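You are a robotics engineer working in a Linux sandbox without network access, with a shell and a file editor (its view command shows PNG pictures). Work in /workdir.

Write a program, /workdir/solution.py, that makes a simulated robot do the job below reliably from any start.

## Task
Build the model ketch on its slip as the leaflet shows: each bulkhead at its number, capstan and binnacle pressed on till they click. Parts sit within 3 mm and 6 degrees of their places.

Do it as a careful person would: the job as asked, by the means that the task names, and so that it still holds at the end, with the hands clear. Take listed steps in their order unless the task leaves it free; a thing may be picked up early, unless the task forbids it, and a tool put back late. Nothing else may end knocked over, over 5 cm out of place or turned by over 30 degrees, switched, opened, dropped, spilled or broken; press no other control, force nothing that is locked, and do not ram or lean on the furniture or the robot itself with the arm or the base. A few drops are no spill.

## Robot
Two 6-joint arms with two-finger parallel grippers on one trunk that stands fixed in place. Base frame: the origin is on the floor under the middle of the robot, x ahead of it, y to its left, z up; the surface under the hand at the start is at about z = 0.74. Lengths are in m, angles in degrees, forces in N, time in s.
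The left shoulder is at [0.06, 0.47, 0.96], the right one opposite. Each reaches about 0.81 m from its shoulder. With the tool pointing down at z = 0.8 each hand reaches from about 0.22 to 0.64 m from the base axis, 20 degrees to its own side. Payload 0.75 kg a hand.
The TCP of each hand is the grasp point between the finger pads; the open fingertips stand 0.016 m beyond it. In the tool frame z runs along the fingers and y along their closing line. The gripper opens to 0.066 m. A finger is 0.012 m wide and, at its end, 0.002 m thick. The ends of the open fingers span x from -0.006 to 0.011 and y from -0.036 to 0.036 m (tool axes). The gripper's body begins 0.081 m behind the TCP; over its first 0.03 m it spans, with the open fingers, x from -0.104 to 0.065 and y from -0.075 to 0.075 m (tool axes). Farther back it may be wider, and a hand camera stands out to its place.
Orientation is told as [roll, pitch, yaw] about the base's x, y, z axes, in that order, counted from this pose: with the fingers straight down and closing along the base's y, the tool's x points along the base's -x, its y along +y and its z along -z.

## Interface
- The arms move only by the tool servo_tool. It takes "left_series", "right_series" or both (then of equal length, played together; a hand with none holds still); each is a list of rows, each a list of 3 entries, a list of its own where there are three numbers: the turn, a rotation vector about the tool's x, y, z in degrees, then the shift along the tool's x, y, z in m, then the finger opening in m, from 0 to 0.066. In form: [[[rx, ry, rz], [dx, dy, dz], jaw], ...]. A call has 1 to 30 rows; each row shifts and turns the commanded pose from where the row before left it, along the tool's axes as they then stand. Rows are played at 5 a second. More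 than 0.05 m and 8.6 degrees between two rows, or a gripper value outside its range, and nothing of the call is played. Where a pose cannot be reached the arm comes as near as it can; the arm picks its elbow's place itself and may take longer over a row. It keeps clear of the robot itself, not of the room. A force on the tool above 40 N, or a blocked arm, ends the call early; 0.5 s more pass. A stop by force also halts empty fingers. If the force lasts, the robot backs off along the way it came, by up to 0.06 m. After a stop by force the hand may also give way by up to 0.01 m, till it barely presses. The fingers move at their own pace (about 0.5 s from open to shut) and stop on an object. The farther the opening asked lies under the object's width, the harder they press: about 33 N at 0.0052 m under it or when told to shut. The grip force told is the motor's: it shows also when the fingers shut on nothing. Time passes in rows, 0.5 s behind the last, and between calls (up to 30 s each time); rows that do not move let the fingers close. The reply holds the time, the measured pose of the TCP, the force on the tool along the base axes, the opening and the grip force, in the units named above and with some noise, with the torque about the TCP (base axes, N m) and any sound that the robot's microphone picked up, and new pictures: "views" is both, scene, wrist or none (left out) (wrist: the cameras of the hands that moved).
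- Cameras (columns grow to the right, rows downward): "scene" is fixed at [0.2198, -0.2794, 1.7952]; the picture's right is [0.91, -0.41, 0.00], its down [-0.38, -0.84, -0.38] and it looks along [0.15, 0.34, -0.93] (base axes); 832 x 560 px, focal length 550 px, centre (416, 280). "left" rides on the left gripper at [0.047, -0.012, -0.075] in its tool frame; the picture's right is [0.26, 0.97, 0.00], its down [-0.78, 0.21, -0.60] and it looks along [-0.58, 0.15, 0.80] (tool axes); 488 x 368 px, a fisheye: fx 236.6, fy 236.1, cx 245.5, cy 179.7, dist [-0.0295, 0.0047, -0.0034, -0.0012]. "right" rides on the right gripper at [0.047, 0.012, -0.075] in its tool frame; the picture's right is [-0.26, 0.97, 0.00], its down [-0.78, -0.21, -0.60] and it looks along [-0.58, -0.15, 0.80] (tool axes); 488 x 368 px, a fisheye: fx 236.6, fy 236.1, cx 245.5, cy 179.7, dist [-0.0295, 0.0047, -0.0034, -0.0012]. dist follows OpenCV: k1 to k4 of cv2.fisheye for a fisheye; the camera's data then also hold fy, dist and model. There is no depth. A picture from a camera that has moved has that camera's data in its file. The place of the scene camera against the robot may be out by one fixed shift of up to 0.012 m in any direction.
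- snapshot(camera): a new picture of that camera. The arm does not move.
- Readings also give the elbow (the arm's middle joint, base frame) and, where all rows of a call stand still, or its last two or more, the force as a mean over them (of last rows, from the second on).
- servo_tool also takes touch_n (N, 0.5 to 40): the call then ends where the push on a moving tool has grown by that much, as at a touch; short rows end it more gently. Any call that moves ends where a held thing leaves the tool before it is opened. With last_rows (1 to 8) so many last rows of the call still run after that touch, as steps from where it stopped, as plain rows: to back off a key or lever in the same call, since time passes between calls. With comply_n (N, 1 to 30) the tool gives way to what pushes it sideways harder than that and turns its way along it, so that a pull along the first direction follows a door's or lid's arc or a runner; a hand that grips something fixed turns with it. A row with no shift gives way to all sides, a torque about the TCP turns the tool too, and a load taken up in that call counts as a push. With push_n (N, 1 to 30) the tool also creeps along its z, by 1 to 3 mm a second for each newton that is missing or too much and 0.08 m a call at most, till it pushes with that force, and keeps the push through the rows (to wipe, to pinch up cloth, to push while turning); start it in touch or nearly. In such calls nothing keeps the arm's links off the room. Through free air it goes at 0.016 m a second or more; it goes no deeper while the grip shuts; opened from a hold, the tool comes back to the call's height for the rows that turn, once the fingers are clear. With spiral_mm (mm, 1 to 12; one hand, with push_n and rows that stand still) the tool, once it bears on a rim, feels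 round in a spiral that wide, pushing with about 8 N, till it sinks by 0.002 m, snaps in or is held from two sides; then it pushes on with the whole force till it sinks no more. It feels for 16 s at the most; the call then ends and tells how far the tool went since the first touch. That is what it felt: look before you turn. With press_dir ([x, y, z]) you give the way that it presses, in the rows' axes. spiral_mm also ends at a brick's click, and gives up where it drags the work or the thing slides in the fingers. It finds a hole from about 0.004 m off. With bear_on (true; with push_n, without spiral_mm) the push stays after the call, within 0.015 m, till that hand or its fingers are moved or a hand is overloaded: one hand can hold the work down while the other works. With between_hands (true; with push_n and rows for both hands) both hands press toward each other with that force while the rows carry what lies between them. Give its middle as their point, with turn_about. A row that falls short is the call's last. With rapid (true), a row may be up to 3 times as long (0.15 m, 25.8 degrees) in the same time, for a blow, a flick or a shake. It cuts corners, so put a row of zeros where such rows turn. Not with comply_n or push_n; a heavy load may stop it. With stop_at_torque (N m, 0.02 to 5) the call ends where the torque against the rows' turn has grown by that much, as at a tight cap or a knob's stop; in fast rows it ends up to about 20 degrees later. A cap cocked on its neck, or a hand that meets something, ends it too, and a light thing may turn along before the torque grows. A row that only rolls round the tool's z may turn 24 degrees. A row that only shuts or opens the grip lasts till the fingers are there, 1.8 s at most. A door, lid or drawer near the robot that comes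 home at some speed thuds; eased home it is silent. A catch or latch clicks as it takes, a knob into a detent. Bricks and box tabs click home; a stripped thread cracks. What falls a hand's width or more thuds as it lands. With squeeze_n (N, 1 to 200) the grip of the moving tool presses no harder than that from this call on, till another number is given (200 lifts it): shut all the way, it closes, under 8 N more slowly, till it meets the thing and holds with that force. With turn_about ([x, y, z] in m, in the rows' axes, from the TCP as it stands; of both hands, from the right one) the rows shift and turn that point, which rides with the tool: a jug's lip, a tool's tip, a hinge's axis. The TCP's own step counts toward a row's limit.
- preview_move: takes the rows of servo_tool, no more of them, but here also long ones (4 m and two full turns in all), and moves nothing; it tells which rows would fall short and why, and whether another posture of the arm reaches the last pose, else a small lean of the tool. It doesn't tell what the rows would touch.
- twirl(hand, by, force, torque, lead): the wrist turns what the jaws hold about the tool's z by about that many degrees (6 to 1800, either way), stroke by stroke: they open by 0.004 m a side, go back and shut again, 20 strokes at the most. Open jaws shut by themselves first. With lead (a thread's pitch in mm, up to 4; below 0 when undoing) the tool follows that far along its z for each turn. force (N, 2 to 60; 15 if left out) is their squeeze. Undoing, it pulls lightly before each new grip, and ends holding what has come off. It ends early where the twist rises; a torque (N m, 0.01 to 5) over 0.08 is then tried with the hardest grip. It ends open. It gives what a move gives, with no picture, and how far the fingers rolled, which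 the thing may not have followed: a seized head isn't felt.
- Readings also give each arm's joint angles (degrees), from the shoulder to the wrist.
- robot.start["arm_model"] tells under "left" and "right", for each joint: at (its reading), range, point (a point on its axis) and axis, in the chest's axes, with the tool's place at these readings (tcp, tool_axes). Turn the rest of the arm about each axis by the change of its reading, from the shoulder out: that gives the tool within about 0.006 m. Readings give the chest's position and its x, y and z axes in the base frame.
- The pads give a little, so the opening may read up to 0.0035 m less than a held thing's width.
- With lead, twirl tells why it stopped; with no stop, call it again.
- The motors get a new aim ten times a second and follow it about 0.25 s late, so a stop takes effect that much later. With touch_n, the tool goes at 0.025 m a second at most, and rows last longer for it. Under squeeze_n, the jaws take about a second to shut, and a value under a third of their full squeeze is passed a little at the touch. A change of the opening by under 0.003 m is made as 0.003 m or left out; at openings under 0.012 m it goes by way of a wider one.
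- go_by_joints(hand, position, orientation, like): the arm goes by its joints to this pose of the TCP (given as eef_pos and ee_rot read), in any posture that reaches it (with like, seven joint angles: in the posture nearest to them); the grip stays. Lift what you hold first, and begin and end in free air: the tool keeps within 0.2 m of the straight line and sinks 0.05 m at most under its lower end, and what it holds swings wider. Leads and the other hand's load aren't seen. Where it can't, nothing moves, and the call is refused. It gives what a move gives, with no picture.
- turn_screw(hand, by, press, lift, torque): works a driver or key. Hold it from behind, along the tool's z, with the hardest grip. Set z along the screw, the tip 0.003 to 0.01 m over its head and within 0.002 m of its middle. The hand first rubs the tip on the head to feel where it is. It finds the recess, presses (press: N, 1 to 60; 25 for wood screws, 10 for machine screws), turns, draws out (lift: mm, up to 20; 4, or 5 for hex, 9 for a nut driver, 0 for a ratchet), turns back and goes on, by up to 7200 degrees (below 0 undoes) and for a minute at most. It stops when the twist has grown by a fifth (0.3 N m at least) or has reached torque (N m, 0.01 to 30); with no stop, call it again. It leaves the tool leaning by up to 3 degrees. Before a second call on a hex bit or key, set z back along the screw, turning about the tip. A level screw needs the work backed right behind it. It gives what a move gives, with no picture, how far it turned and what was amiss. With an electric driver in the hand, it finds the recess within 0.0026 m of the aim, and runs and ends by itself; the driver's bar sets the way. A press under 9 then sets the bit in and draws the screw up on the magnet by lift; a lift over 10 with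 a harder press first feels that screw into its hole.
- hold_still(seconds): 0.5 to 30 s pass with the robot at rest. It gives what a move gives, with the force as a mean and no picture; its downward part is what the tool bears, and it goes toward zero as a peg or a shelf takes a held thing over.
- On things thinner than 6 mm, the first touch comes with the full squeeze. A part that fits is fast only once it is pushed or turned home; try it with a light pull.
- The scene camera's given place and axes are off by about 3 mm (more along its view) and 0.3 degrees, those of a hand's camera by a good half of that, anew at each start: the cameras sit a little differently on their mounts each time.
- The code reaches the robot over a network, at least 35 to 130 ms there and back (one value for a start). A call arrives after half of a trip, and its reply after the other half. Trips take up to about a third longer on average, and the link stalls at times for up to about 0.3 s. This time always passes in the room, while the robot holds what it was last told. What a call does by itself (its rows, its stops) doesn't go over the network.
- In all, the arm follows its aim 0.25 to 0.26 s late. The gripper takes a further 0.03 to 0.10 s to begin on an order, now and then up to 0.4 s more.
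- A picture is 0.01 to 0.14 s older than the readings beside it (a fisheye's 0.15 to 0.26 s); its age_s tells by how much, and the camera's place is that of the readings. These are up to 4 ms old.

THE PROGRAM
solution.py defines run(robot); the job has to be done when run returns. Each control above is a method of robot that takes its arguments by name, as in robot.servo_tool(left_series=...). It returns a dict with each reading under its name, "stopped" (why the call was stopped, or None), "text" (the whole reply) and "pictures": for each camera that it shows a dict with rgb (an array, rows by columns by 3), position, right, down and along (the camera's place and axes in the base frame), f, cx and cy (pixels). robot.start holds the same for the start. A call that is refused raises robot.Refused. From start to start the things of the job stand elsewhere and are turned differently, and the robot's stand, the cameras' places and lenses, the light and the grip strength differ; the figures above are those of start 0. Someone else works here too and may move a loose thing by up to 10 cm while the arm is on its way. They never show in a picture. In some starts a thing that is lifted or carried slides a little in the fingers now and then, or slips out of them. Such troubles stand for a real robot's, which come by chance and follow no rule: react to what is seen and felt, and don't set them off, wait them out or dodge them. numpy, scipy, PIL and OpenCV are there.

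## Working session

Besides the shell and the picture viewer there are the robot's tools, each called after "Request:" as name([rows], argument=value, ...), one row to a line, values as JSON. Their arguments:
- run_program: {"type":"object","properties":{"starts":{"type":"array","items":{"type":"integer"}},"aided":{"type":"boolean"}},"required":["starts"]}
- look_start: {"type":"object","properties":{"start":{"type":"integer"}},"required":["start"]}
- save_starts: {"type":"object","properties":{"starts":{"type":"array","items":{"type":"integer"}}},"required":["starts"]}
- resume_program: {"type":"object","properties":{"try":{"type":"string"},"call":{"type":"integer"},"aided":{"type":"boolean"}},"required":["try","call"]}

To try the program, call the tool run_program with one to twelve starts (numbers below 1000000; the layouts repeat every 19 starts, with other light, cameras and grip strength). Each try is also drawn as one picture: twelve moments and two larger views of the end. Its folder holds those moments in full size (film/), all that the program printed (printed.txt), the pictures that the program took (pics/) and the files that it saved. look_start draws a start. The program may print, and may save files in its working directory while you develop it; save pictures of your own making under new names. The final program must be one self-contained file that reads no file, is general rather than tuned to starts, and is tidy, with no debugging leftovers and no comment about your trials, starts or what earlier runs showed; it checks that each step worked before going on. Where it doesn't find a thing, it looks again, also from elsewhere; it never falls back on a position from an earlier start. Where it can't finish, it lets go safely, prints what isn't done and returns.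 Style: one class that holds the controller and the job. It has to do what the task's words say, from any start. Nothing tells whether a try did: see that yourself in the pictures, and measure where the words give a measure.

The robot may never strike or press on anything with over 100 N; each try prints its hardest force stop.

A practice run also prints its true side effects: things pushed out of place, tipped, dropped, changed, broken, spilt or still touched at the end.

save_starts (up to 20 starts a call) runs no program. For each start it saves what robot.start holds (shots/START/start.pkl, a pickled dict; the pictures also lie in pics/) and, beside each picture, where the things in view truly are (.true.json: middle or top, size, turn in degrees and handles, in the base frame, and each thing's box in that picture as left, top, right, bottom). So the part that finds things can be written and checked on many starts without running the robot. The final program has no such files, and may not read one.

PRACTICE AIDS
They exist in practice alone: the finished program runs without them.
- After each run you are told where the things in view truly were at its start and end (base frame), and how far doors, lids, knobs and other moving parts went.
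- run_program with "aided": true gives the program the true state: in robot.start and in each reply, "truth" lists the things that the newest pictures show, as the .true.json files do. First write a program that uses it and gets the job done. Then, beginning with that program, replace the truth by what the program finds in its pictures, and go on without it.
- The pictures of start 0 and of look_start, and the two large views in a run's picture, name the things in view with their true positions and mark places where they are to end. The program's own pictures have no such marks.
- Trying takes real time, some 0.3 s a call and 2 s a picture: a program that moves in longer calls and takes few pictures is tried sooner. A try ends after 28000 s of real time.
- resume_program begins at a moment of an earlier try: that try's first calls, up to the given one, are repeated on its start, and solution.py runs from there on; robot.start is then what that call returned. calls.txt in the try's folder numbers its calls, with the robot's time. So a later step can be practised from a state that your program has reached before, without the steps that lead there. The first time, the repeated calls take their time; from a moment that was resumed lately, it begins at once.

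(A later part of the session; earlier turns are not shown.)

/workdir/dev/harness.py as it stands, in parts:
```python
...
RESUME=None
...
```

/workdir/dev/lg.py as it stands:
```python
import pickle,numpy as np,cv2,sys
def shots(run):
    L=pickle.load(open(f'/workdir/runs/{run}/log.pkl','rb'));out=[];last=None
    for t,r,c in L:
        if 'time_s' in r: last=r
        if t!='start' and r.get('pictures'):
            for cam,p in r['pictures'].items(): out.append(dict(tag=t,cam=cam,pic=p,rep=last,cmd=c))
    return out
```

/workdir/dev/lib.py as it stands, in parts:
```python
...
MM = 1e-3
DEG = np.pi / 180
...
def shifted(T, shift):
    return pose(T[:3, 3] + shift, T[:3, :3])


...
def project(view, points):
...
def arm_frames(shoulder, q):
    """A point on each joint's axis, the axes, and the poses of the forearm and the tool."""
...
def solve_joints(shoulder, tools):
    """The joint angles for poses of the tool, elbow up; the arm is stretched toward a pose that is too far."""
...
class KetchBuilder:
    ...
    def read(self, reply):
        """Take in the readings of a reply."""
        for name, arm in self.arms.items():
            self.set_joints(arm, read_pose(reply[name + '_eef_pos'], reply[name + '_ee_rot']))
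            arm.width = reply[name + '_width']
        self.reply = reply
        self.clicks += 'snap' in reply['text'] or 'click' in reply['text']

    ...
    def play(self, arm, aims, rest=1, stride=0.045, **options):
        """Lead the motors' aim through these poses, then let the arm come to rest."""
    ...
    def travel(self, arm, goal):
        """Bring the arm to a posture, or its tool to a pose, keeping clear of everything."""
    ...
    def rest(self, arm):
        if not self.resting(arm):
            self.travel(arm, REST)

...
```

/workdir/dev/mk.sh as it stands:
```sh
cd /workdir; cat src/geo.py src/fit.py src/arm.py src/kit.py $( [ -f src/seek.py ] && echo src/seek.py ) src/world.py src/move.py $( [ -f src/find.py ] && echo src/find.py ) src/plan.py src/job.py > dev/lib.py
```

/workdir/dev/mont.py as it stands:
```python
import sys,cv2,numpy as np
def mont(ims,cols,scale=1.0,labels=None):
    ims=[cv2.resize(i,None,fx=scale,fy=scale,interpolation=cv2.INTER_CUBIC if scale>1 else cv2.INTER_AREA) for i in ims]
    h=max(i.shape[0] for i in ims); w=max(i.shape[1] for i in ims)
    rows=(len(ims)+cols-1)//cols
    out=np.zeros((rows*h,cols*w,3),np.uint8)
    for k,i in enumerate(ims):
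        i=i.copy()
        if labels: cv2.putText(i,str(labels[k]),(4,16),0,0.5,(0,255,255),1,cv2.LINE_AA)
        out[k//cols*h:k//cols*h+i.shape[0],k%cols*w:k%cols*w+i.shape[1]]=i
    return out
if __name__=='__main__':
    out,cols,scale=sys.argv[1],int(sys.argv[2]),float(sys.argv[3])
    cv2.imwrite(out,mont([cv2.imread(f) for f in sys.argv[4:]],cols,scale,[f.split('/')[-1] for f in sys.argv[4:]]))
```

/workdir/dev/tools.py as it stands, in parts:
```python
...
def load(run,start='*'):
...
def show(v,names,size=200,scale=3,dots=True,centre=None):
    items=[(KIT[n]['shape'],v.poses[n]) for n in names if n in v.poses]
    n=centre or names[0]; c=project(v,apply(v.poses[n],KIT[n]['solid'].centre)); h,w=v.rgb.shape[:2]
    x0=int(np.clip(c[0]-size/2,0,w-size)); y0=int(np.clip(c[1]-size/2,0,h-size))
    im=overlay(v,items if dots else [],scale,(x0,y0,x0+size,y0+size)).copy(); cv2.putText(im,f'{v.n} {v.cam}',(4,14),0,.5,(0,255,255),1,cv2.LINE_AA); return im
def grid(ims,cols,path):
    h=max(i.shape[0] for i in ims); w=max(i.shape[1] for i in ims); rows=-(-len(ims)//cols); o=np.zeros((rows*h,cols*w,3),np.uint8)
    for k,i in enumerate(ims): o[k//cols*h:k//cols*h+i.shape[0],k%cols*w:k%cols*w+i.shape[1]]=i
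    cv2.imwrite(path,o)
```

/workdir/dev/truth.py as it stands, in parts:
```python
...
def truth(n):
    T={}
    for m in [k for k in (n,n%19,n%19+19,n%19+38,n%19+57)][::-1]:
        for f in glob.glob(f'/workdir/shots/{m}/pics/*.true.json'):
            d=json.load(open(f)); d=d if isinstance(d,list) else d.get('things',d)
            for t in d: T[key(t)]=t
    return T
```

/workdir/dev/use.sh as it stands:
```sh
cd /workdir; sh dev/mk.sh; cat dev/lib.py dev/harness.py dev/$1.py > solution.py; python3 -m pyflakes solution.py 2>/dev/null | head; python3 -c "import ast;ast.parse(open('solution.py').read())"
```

```bash
cd /workdir && cat > /tmp/a.py <<'EOF'
import sys; sys.path[:0]=['/workdir/dev']
from tools import *
V=load(19,0)
grid([show(v,['capstan','slip','deck'],130,3,dots=False) for v in V[1:]]+[show(v,['capstan','slip','deck'],130,3) for v in V[1:]],4,'v/a.png')
EOF
python3 /tmp/a.py; grep -n "see" runs/019_start0/steps.txt | cut -c1-100
```

```text
4:[160]    see right board 0.88/190 ok 0.9mm 0.3deg
5:[160]    see right capstan 0.70/73 ok 0.4mm 0.0deg
16:[172]    see left slip 0.67/179 ok 2.3mm 0.2deg
17:[172]    see left capstan 0.77/31 ok 0.3mm 0.3deg
35:[188]    see left slip 0.66/177 ok 0.5mm 0.1deg
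36:[188]    see left capstan 0.34/31 BAD 0.5mm 0.0deg
37:[188]    see left capstan 0.57/22 ok 2.9mm 0.6deg
53:[202]    see left slip 0.67/174 ok 0.5mm 0.1deg
54:[202]    see left capstan 0.14/23 BAD 0.3mm 0.7deg
55:[202]    see left capstan 0.50/16 ok 1.8mm 1.0deg
74:[219]    see left slip 0.68/173 ok 0.2mm 0.0deg
75:[219]    see left capstan 0.00/0 BAD 0.8mm 2.2deg
76:[219]    see left capstan 0.28/45 BAD 13.8mm 11.2deg
```

View /workdir/v/a.png

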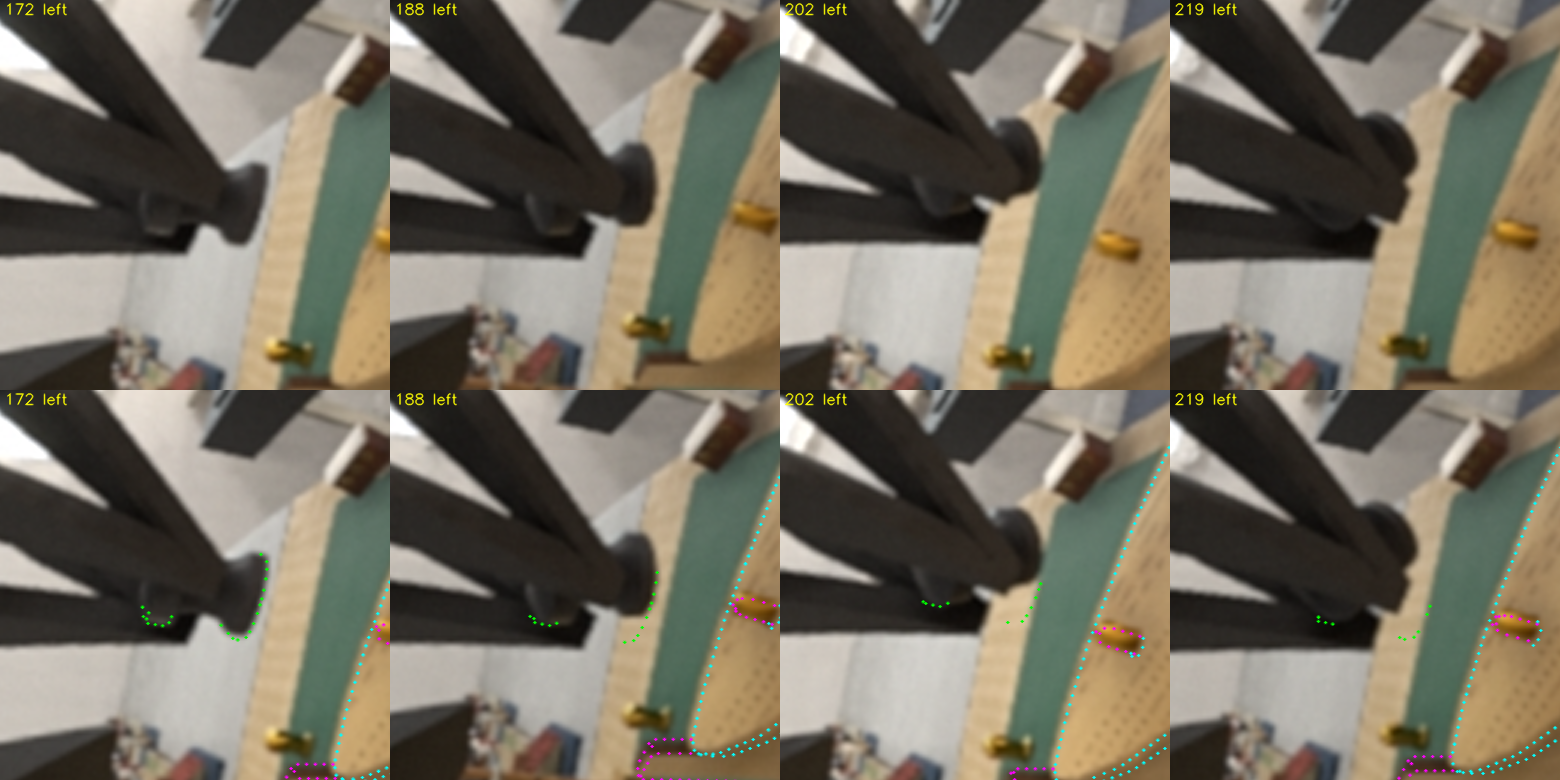

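```bash
cd /workdir && cat > dev/m4.py <<'EOF'
def main(d):
    R=d.arms['right']; L=d.arms['left']; d.rest(L); out=[]
    for qq in ([40,46,50,-9,71,-100],[30,30,75,10,50,30],[20,15,85,-20,70,60]):
        d.travel(R,np.radians(qq)); q=R.q; o=np.array([np.cos(q[0]),np.sin(q[0]),0]); s=np.cross(Z,o); rng=np.random.default_rng(1)
        steps=[-Z*2]*8+[o]*7+[-Z*2]*5+[-o]*6+[s]*5+[-s]*5+[-Z*2]*5+[-Z*1.5+rng.normal(size=3)*(1,1,0)*.7 for _ in range(12)]
        for v in steps:
            d.play(R,[shifted(R.aim,v*MM)],rest=0); out.append((v,R.aim,R.q.copy(),d.reply['right_joint angles'],d.reply['right_wrist_force']))
    pickle.dump((R.shoulder,out),open('fine.pkl','wb'))
EOF
sh dev/use.sh m4
```

```text
(no output)
```

Request:
run_program(starts=[1])

```text
start 1: the program ran to its end; ended at 145 s after 165 calls; force stops 0; side effects: none; picture: runs/020_start1/film.png
truly, at the start (base frame, m): keel building slip middle [0.515, 0.043, 0.791], turned -96.0 degrees; bulkhead middle [0.424, 0.389, 0.773], turned 0.0 degrees; bulkhead middle [0.556, 0.388, 0.773], turned 0.0 degrees; bulkhead middle [0.336, 0.39, 0.773], turned 0.0 degrees; bulkhead middle [0.6, 0.388, 0.773], turned 0.0 degrees; bulkhead middle [0.468, 0.389, 0.773], turned 0.0 degrees; bulkhead middle [0.38, 0.39, 0.773], turned 0.0 degrees; bulkhead middle [0.512, 0.389, 0.773], turned 0.0 degrees; ship deck middle [0.46, -0.234, 0.76], turned 2.0 degrees; ship cabin middle [0.302, -0.358, 0.761], turned -25.0 degrees; dinghy middle [0.446, -0.352, 0.756], turned 64.0 degrees; short mast middle [0.551, -0.348, 0.816], turned -88.0 degrees; tall mast middle [0.601, -0.346, 0.841], turned -88.0 degrees; capstan middle [0.499, -0.365, 0.761], turned -122.0 degrees; binnacle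 middle [0.58, -0.397, 0.753], turned -92.0 degrees; ship fittings board middle [0.464, -0.282, 0.755], turned -88.0 degrees
truly, at the end (base frame, m): keel building slip middle [0.515, 0.043, 0.791], turned -96.0 degrees; bulkhead middle [0.424, 0.389, 0.773], turned 0.0 degrees; bulkhead middle [0.556, 0.388, 0.773], turned 0.0 degrees; bulkhead middle [0.336, 0.39, 0.773], turned 0.0 degrees; bulkhead middle [0.6, 0.388, 0.773], turned 0.0 degrees; bulkhead middle [0.468, 0.389, 0.773], turned 0.0 degrees; bulkhead middle [0.38, 0.39, 0.773], turned 0.0 degrees; bulkhead middle [0.512, 0.389, 0.773], turned 0.0 degrees; ship deck middle [0.46, -0.234, 0.76], turned 2.0 degrees; ship cabin middle [0.302, -0.358, 0.761], turned -25.0 degrees; dinghy middle [0.446, -0.352, 0.756], turned 64.0 degrees; short mast middle [0.551, -0.348, 0.816], turned -88.0 degrees; tall mast middle [0.601, -0.346, 0.841], turned -88.0 degrees; capstan middle [0.499, -0.365, 0.761], turned -122.0 degrees; binnacle middle [0.58, -0.397, 0.753], turned -92.0 degrees; ship fittings board middle [0.464, -0.282, 0.755], turned -88.0 degrees
```

```bash
cd /workdir && cat runs/020_start1/log.txt | cut -c1-200; cat > /tmp/a.py <<'EOF'
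import sys; sys.path[:0]=['/workdir/dev']
from tools import *
np.set_printoptions(precision=2,suppress=True,sign=' ',floatmode='fixed')
sh,out=pickle.load(open('/workdir/runs/020_start1/fine.pkl','rb'))
for i,(v,aim,q,ja,F) in enumerate(out[:53]):
    o=np.array([np.cos(q[0]),np.sin(q[0]),0]); B=np.array([o,np.cross(Z,o),Z]); T=arm_frames(sh,q).tool
    if i: print(i,B@v,'did',B@(T-P)[:3,3]/MM,'dq',(q-pq)[[1,2,4]]/DEG,'lead',(solve_joints(sh,aim)-q)/DEG)
    P,pq=T,q
EOF
python3 /tmp/a.py
```

```text
[165] calls 165 pictures 0 sim 145 real 114 cpu 1
1 [ 0.00  0.00 -2.00] did [ 1.13  0.10 -0.00] dq [ 0.03 -0.00 -0.34] lead [-0.07 -0.44 -0.40 -0.18 -0.45 -0.15]
2 [ 0.00  0.00 -2.00] did [ 1.15 -0.18  0.00] dq [ 0.04 -0.01 -0.33] lead [-0.06 -0.41 -0.12 -0.16 -0.44 -0.08]
3 [ 0.00  0.00 -2.00] did [ 0.52 -0.31 -1.40] dq [ 0.11  0.08 -0.29] lead [-0.02 -0.46  0.06 -0.19 -0.48 -0.01]
4 [ 0.00  0.00 -2.00] did [ 0.47  0.26 -1.60] dq [ 0.09  0.16 -0.36] lead [-0.03 -0.48  0.16 -0.24 -0.44  0.11]
5 [ 0.00  0.00 -2.00] did [-0.28 -0.02 -2.00] dq [-0.03  0.44 -0.43] lead [-0.06 -0.38 -0.03 -0.12 -0.34  0.04]
6 [ 0.00  0.00 -2.00] did [-0.14 -0.01 -2.30] dq [ 0.03  0.38 -0.43] lead [-0.05 -0.34 -0.16 -0.14 -0.23  0.14]
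7 [ 0.00  0.00 -2.00] did [-0.19 -0.23 -3.00] dq [ 0.28  0.01 -0.07] lead [-0.02 -0.55  0.07 -0.20 -0.48  0.08]
8 [ 1.00  0.00  0.00] did [ 0.06  0.08 -0.80] dq [ 0.05  0.06 -0.11] lead [-0.03 -0.31 -0.53 -0.17 -0.12  0.01]
9 [ 1.00  0.00  0.00] did [ 0.70  0.06 -2.40] dq [ 0.49 -0.48  0.19] lead [-0.05 -0.51 -0.59 -0.11 -0.06 -0.07]
10 [ 1.00  0.00  0.00] did [ 0.99  0.09 -0.30] dq [ 0.30 -0.51  0.21] lead [-0.06 -0.51 -0.64 -0.11 -0.01 -0.09]
11 [ 1.00  0.00  0.00] did [ 1.09 -0.26 -0.60] dq [ 0.35 -0.54  0.18] lead [-0.03 -0.55 -0.67 -0.11  0.06 -0.07]
12 [ 1.00  0.00  0.00] did [ 1.09 -0.26  0.40] dq [ 0.33 -0.69  0.37] lead [-0.01 -0.58 -0.55 -0.10 -0.05 -0.14]
13 [ 1.00  0.00  0.00] did [ 1.05  0.16  0.30] dq [ 0.21 -0.44  0.13] lead [-0.02 -0.48 -0.69 -0.11  0.09 -0.15]
14 [ 1.00  0.00  0.00] did [ 1.36 -0.09  0.50] dq [ 0.40 -0.84  0.44] lead [-0.06 -0.56 -0.44  0.01 -0.07 -0.28]
15 [ 0.00  0.00 -2.00] did [ 0.08 -0.06 -0.10] dq [ 0.03 -0.03  0.00] lead [-0.05 -0.52 -0.15 -0.01 -0.40 -0.21]
16 [ 0.00  0.00 -2.00] did [ 1.14 -0.04 -0.10] dq [ 0.05 -0.05 -0.31] lead [-0.02 -0.51  0.15 -0.09 -0.41 -0.11]
17 [ 0.00  0.00 -2.00] did [-0.45  0.24 -2.50] dq [ 0.04  0.39 -0.34] lead [-0.05 -0.48  0.01 -0.08 -0.39 -0.06]
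18 [ 0.00  0.00 -2.00] did [ 0.64 -0.01 -0.80] dq [ 0.13 -0.08 -0.15] lead [-0.04 -0.53  0.33 -0.12 -0.55  0.00]
19 [ 0.00  0.00 -2.00] did [-0.36  0.04 -2.50] dq [-0.01  0.50 -0.48] lead [-0.04 -0.45  0.07 -0.11 -0.38 -0.03]
20 [-1.00 -0.00  0.00] did [-0.06 -0.08 -0.80] dq [ 0.10 -0.04  0.03] lead [-0.03 -0.85  0.69 -0.13 -0.67  0.11]
21 [-1.00 -0.00  0.00] did [-2.14  0.09 -3.80] dq [-0.09  0.84 -0.34] lead [-0.03 -1.06  0.41 -0.15 -0.59  0.13]
22 [-1.00 -0.00  0.00] did [-1.47 -0.20 -4.20] dq [ 0.05  0.67 -0.42] lead [ 0.01 -1.40  0.29 -0.21 -0.43  0.20]
23 [-1.00 -0.00  0.00] did [-0.14 -0.01 -0.20] dq [-0.03  0.10 -0.07] lead [ 0.01 -1.66  0.74 -0.22 -0.61  0.23]
24 [-1.00 -0.00  0.00] did [-2.44  0.35 -4.90] dq [ 0.00  0.87 -0.36] lead [-0.03 -1.95  0.42 -0.21 -0.50  0.18]
25 [-1.00 -0.00  0.00] did [-1.47 -0.20 -2.30] dq [-0.10  0.61 -0.29] lead [-0.03 -2.14  0.34 -0.13 -0.46  0.01]
26 [-0.00  1.00  0.00] did [-0.36  0.04 -0.40] dq [ 0.01  0.04  0.05] lead [ 0.06 -2.15  0.30 -0.14 -0.48  0.09]
27 [ 0.00  1.00  0.00] did [ 0.07  0.86 -0.00] dq [ 0.02 -0.04  0.03] lead [ 0.08 -2.17  0.33 -0.15 -0.50  0.11]
28 [ 0.00  1.00  0.00] did [-0.01  0.92 -0.10] dq [ 0.00  0.01 -0.00] lead [ 0.08 -2.17  0.32 -0.15 -0.48  0.12]
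29 [ 0.00  1.00  0.00] did [ 0.07  0.86  0.00] dq [ 0.02 -0.04  0.03] lead [ 0.10 -2.19  0.35 -0.16 -0.49  0.14]
30 [ 0.00  1.00  0.00] did [ 0.02  0.64  0.10] dq [-0.00 -0.02  0.03] lead [ 0.14 -2.19  0.37 -0.17 -0.50  0.18]
31 [-0.00 -1.00  0.00] did [-0.08  0.06 -0.00] dq [-0.02  0.04 -0.02] lead [ 0.03 -2.17  0.33 -0.14 -0.50  0.06]
32 [-0.00 -1.00  0.00] did [-0.08  0.06  0.10] dq [-0.03  0.03 -0.00] lead [-0.08 -2.14  0.30 -0.12 -0.52 -0.05]
33 [-0.00 -1.00  0.00] did [ 0.00  0.00  0.10] dq [-0.01 -0.01  0.01] lead [-0.19 -2.13  0.31 -0.09 -0.55 -0.16]
34 [-0.00 -1.00  0.00] did [-0.21 -0.87 -0.40] dq [-0.02  0.12 -0.09] lead [-0.21 -2.11  0.19 -0.05 -0.47 -0.30]
35 [-0.00 -1.00  0.00] did [-0.03 -1.28  0.30] dq [-0.03 -0.01  0.01] lead [-0.18 -2.09  0.20 -0.06 -0.50 -0.27]
36 [ 0.00  0.00 -2.00] did [-0.65  0.16 -2.30] dq [-0.07  0.58 -0.52] lead [-0.19 -1.92 -0.17 -0.06 -0.29 -0.21]
37 [ 0.00  0.00 -2.00] did [ 0.50 -0.03 -0.50] dq [ 0.08 -0.04 -0.14] lead [-0.18 -1.91  0.08 -0.10 -0.45 -0.14]
38 [ 0.00  0.00 -2.00] did [-0.70 -0.06 -1.50] dq [-0.11  0.50 -0.39] lead [-0.17 -1.70 -0.21 -0.10 -0.36 -0.15]
39 [ 0.00  0.00 -2.00] did [ 0.92  0.01 -0.10] dq [-0.01  0.07 -0.36] lead [-0.15 -1.60 -0.08 -0.17 -0.30 -0.06]
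40 [ 0.00  0.00 -2.00] did [ 0.22 -0.05  0.00] dq [-0.03  0.07 -0.14] lead [-0.13 -1.47  0.06 -0.21 -0.45  0.01]
41 [ 0.56  0.28 -1.50] did [ 0.29 -0.12  0.00] dq [ 0.07 -0.11  0.03] lead [-0.13 -1.31  0.03 -0.12 -0.57  0.01]
42 [-0.29  1.07 -1.50] did [ 0.87 -0.21  0.20] dq [-0.04  0.07 -0.33] lead [ 0.03 -1.27  0.26 -0.23 -0.51  0.25]
43 [-0.03  0.55 -1.50] did [-0.10  0.35 -1.10] dq [ 0.05  0.12 -0.14] lead [ 0.04 -1.25  0.29 -0.22 -0.58  0.17]
44 [ 0.17 -0.12 -1.50] did [ 0.00  0.00 -0.10] dq [ 0.01  0.01 -0.01] lead [ 0.03 -1.13  0.34 -0.23 -0.74  0.19]
45 [-0.47  0.24 -1.50] did [ 0.70  0.06  0.10] dq [ 0.01 -0.01 -0.20] lead [ 0.02 -1.19  0.72 -0.16 -0.87  0.12]
46 [ 0.34 -0.25 -1.50] did [ 0.36 -0.04 -0.50] dq [-0.05  0.21 -0.36] lead [ 0.02 -0.96  0.47 -0.19 -0.64  0.13]
47 [-0.53  0.21 -1.50] did [ 0.08 -0.06 -1.50] dq [ 0.01  0.29 -0.41] lead [ 0.06 -1.03  0.58 -0.24 -0.57  0.30]
48 [ 0.43  0.82 -1.50] did [-0.50  0.03 -1.20] dq [-0.05  0.33 -0.26] lead [ 0.14 -0.78  0.16 -0.23 -0.40  0.24]
49 [-2.30  0.21 -1.50] did [-2.87  0.32 -5.90] dq [ 0.04  1.00 -0.51] lead [ 0.12 -1.35  0.45 -0.23 -0.64  0.17]
50 [-0.13  0.30 -1.50] did [ 0.33  0.24 -0.30] dq [-0.07  0.23 -0.37] lead [ 0.11 -1.22  0.40 -0.16 -0.51  0.16]
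51 [ 0.63 -1.55 -1.50] did [ 0.19  0.23 -0.20] dq [ 0.06 -0.08  0.02] lead [-0.08 -1.03  0.29 -0.12 -0.62 -0.03]
52 [ 1.38 -0.58 -1.50] did [ 0.00  0.00 -0.30] dq [ 0.02  0.02 -0.04] lead [-0.14 -0.59 -0.31 -0.09 -0.47 -0.12]
```

```bash
cd /workdir && sed -i 's/out\[:53\]/out[53:106]/; s/,.dq.,(q-pq)\[\[1,2,4\]\]\/DEG//; s/-q)\/DEG)/-q)[[0,1,2,4]]\/DEG)/' /tmp/a.py && python3 /tmp/a.py
```

```text
1 [ 0.00  0.00 -2.00] did [-0.99 -0.12 -2.60] lead [-0.02 -2.45  0.19 -0.50]
2 [ 0.00  0.00 -2.00] did [ 0.17 -0.10 -1.00] lead [-0.02 -2.36  0.20 -0.45]
3 [ 0.00  0.00 -2.00] did [-0.86 -0.08 -1.80] lead [-0.00 -2.23  0.04 -0.48]
4 [ 0.00  0.00 -2.00] did [ 0.12 -0.19 -1.00] lead [ 0.01 -2.13  0.03 -0.42]
5 [ 0.00  0.00 -2.00] did [ 0.53 -0.08  0.30] lead [ 0.01 -2.04  0.28 -0.62]
6 [ 0.00  0.00 -2.00] did [ 0.00 -0.00 -0.70] lead [ 0.02 -1.91  0.27 -0.61]
7 [ 0.00  0.00 -2.00] did [-0.04  0.14 -0.70] lead [ 0.02 -1.76  0.25 -0.59]
8 [ 1.00  0.00  0.00] did [ 0.14  0.04  0.10] lead [-0.01 -1.54 -0.12 -0.36]
9 [ 1.00  0.00  0.00] did [-0.05 -0.09 -0.10] lead [ 0.00 -1.34 -0.48 -0.21]
10 [ 1.00  0.00  0.00] did [ 0.05  0.09  0.20] lead [ 0.02 -1.11 -0.85 -0.03]
11 [ 1.00  0.00  0.00] did [ 0.76 -0.09  1.30] lead [ 0.03 -0.91 -0.98  0.05]
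12 [ 1.00  0.00  0.00] did [ 1.30  0.06  1.90] lead [ 0.01 -0.74 -0.94  0.06]
13 [ 1.00  0.00  0.00] did [ 1.29 -0.16  2.20] lead [ 0.05 -0.53 -0.94  0.11]
14 [ 1.00  0.00  0.00] did [ 1.01  0.34  2.00] lead [-0.00 -0.34 -0.92  0.05]
15 [ 0.00  0.00 -2.00] did [ 0.17 -0.10  0.10] lead [ 0.01 -0.27 -0.63 -0.31]
16 [ 0.00  0.00 -2.00] did [ 0.88 -0.27 -0.80] lead [ 0.05 -0.31 -0.36 -0.41]
17 [ 0.00  0.00 -2.00] did [ 0.57 -0.21 -0.50] lead [ 0.07 -0.23 -0.25 -0.38]
18 [ 0.00  0.00 -2.00] did [ 1.04  0.21 -1.60] lead [ 0.03 -0.34 -0.03 -0.34]
19 [ 0.00  0.00 -2.00] did [-0.10 -0.17 -2.50] lead [ 0.06 -0.43  0.07 -0.50]
20 [-1.00 -0.00  0.00] did [-0.09  0.05 -0.50] lead [ 0.06 -0.64  0.33 -0.54]
21 [-1.00 -0.00  0.00] did [-2.65 -0.21 -4.40] lead [ 0.07 -0.82 -0.10 -0.42]
22 [-1.00 -0.00  0.00] did [-0.53  0.08 -0.70] lead [ 0.07 -1.04  0.17 -0.62]
23 [-1.00 -0.00  0.00] did [-0.62  0.12 -1.10] lead [ 0.08 -1.22  0.28 -0.63]
24 [-1.00 -0.00  0.00] did [-1.71 -0.17 -3.20] lead [ 0.08 -1.41  0.05 -0.48]
25 [-1.00 -0.00  0.00] did [-1.53 -0.05 -2.60] lead [ 0.06 -1.61 -0.05 -0.44]
26 [-0.00  1.00  0.00] did [-0.14 -0.04 -0.10] lead [ 0.18 -1.59 -0.10 -0.43]
27 [-0.00  1.00  0.00] did [ 0.09 -0.05 -0.20] lead [ 0.31 -1.62 -0.09 -0.43]
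28 [ 0.00  1.00  0.00] did [-0.40  1.50 -0.10] lead [ 0.27 -1.55 -0.22 -0.38]
29 [ 0.00  1.00  0.00] did [ 0.07  1.12  0.10] lead [ 0.29 -1.54 -0.26 -0.31]
30 [ 0.01  1.00  0.00] did [-0.11  1.80 -0.10] lead [ 0.21 -1.53 -0.30 -0.29]
31 [-0.01 -1.00  0.00] did [ 0.05  0.09 -0.00] lead [ 0.05 -1.56 -0.21 -0.36]
32 [-0.01 -1.00  0.00] did [ 0.00  0.00 -0.00] lead [-0.03 -1.54 -0.28 -0.26]
33 [-0.01 -1.00  0.00] did [-0.08 -0.53  0.10] lead [-0.11 -1.51 -0.31 -0.23]
34 [-0.00 -1.00  0.00] did [ 0.11 -1.80  0.20] lead [-0.07 -1.50 -0.27 -0.24]
35 [-0.00 -1.00  0.00] did [-0.02 -1.03  0.10] lead [-0.03 -1.47 -0.34 -0.17]
36 [ 0.00  0.00 -2.00] did [ 0.36  0.02  0.20] lead [-0.03 -1.34 -0.15 -0.34]
37 [ 0.00  0.00 -2.00] did [ 0.66 -0.26  0.10] lead [ 0.01 -1.20 -0.06 -0.30]
38 [ 0.00  0.00 -2.00] did [-0.01 -0.22 -0.50] lead [ 0.01 -1.07 -0.00 -0.41]
39 [ 0.00  0.00 -2.00] did [-0.46 -0.20 -1.70] lead [ 0.03 -0.97 -0.11 -0.40]
40 [ 0.00  0.00 -2.00] did [-0.24 -0.21 -1.40] lead [ 0.11 -0.88 -0.18 -0.42]
41 [ 0.50  0.38 -1.50] did [ 0.17 -0.10 -0.10] lead [ 0.13 -0.68 -0.26 -0.44]
42 [-0.48  1.00 -1.50] did [ 0.36  0.02 -0.20] lead [ 0.23 -0.68 -0.03 -0.53]
43 [-0.12  0.54 -1.50] did [-0.10 -0.17 -0.60] lead [ 0.30 -0.59 -0.03 -0.55]
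44 [ 0.19 -0.09 -1.50] did [ 0.09 -0.05 -0.70] lead [ 0.28 -0.45 -0.16 -0.42]
45 [-0.50  0.16 -1.50] did [-0.37 -0.25 -1.50] lead [ 0.31 -0.47 -0.13 -0.41]
46 [ 0.38 -0.18 -1.50] did [ 0.05  0.09 -0.10] lead [ 0.31 -0.29 -0.17 -0.49]
47 [-0.56  0.12 -1.50] did [-0.07  0.27 -1.20] lead [ 0.27 -0.32 -0.07 -0.47]
48 [ 0.28  0.88 -1.50] did [ 0.20  0.35 -0.60] lead [ 0.35 -0.18 -0.18 -0.39]
49 [-2.30 -0.20 -1.50] did [-1.59  0.45 -3.20] lead [ 0.28 -0.54  0.16 -0.57]
50 [-0.18  0.28 -1.50] did [-0.32 -0.16 -1.00] lead [ 0.31 -0.44  0.07 -0.50]
51 [ 0.90 -1.41 -1.50] did [ 0.15  0.26 -0.20] lead [ 0.15 -0.19 -0.13 -0.48]
52 [ 1.46 -0.32 -1.50] did [-0.04  0.14 -3.30] lead [ 0.07 -0.13 -0.52 -0.33]
```

```bash
cd /workdir
cat > /tmp/a.py <<'EOF'
import sys; sys.path[:0]=['/workdir/dev']
from tools import *
name=sys.argv[1]; ims=[]
for s in (1,2,3,5,6,8,10,11,13,14,16,19):
    for v in load(16,s):
        if getattr(v,'target','')==name:
            t=v.truth[name]; c=project(v,np.array(t['centre'])); h=45; x0=int(np.clip(c[0]-h,0,488-2*h)); y0=int(np.clip(c[1]-h,0,368-2*h))
            im=cv2.resize(v.rgb[y0:y0+2*h,x0:x0+2*h,::-1],None,fx=2.8,fy=2.8,interpolation=cv2.INTER_CUBIC); cv2.putText(im,'%d t%s'%(s,t.get('tilt')),(3,14),0,.5,(0,255,255),1,cv2.LINE_AA); ims.append(im)
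grid(ims,6,'v/%s.png'%sys.argv[2])
EOF
python3 /tmp/a.py binnacle a; python3 /tmp/a.py capstan b
```

```text
(no output)
```

View /workdir/v/a.png

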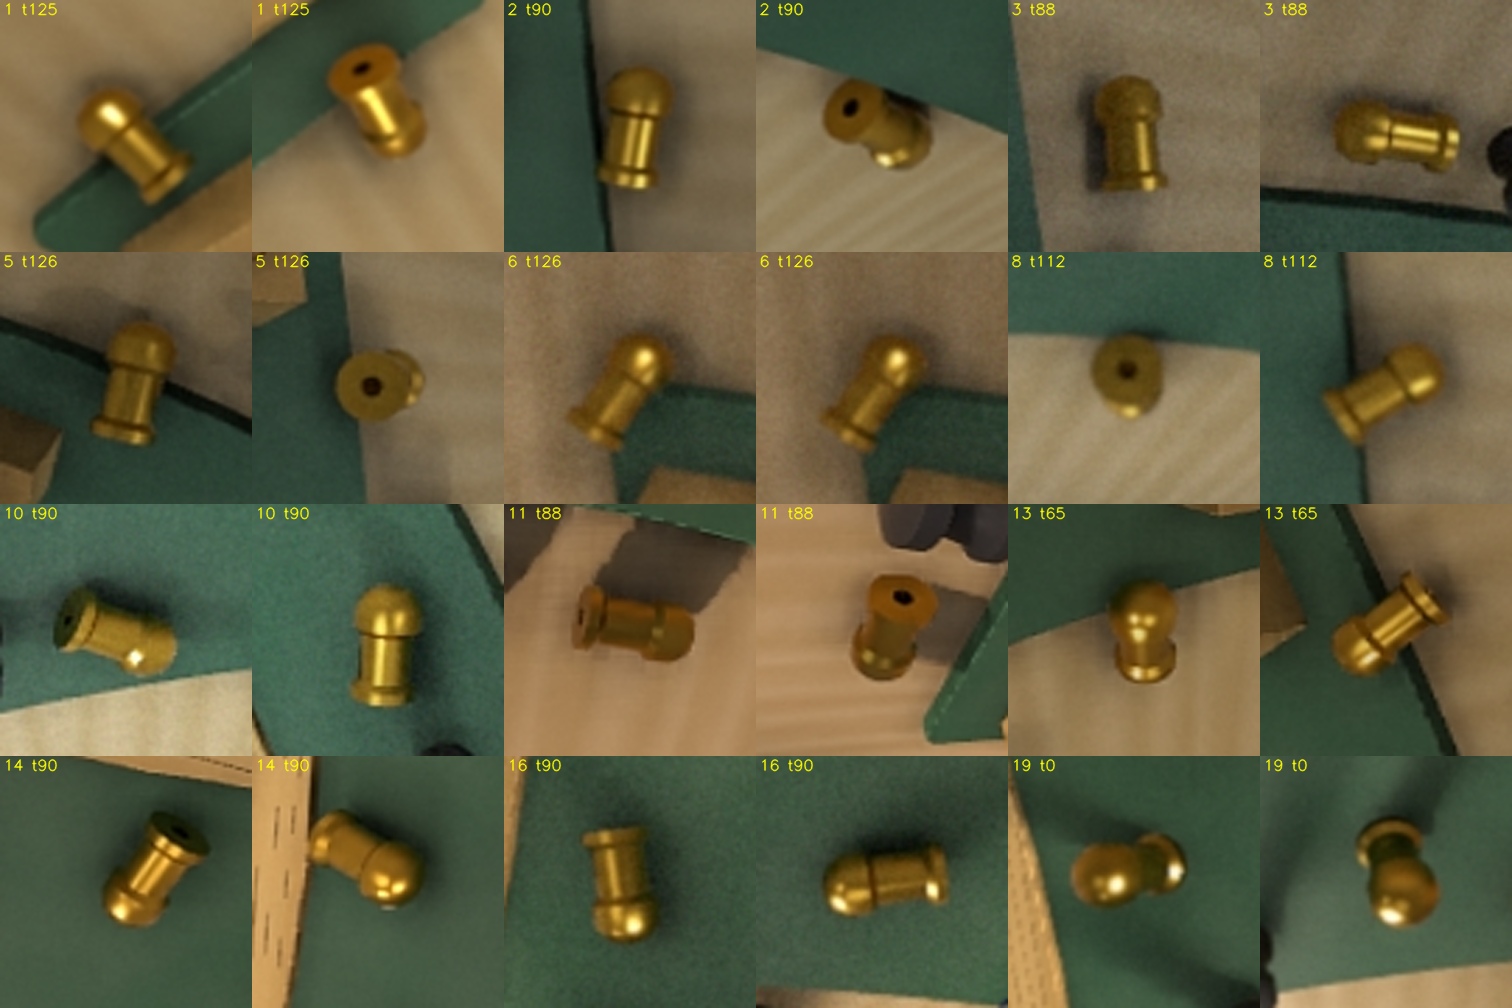

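View /workdir/v/b.png

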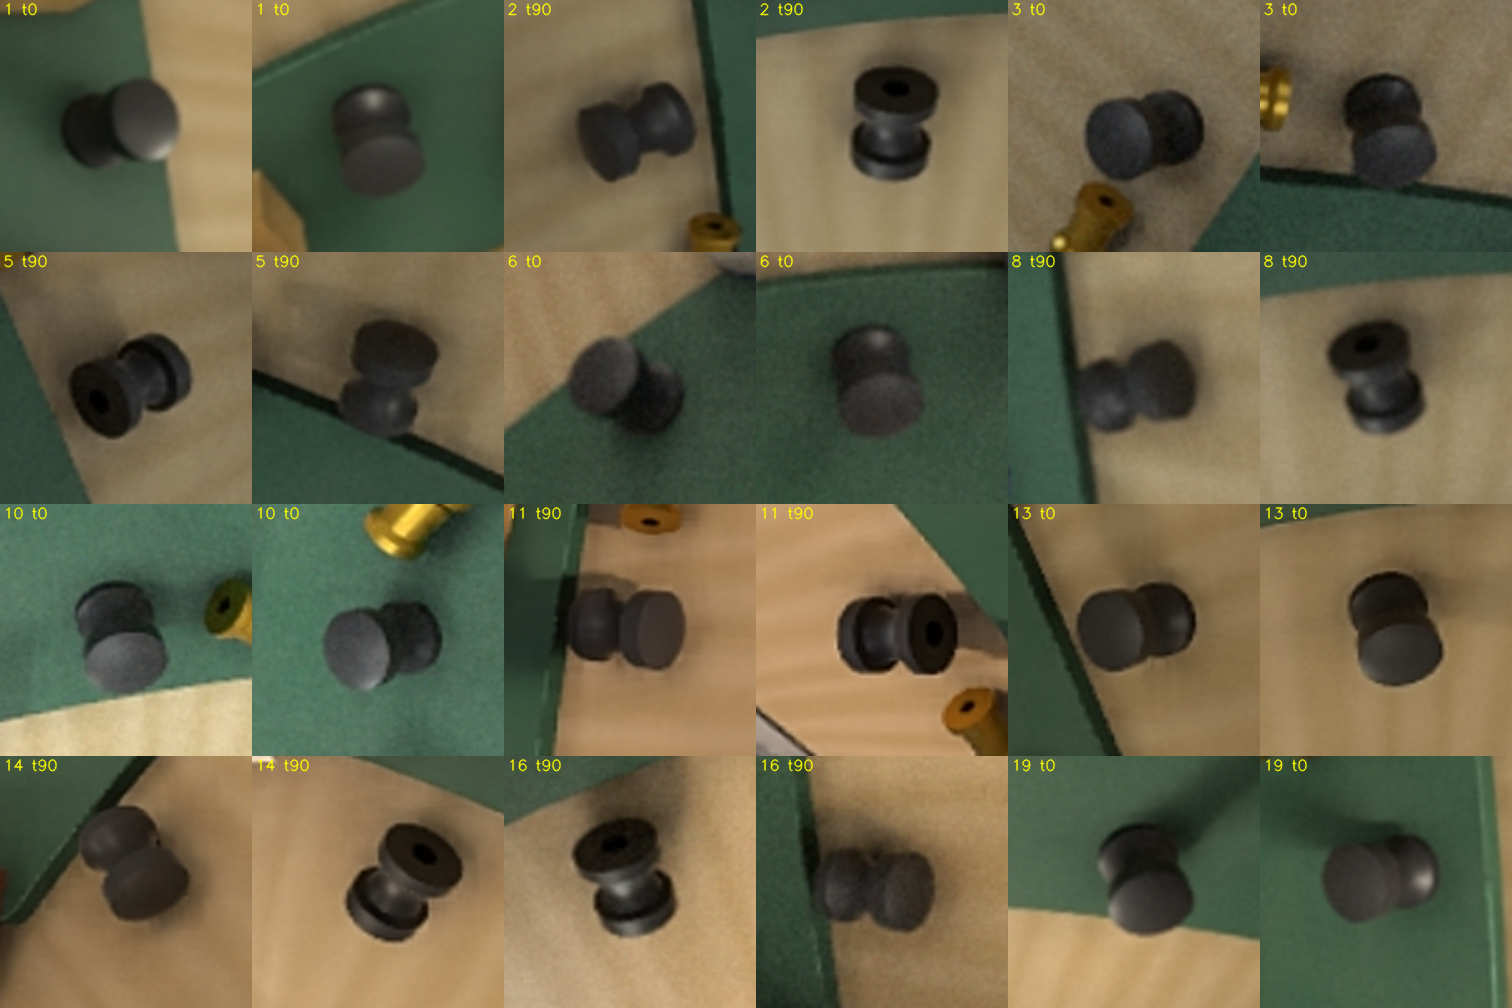

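```bash
cd /workdir && sed -i 's/h=45/h=62/; s/fx=2.8,fy=2.8/fx=1.6,fy=1.6/; s/grid(ims,6/grid(ims,8/' /tmp/a.py; python3 /tmp/a.py cabin a; python3 /tmp/a.py dinghy b; python3 -c "
import cv2,numpy as np
cv2.imwrite('v/c.png',np.vstack([cv2.imread('v/a.png'),cv2.imread('v/b.png')]))"
```

```text
(no output)
```

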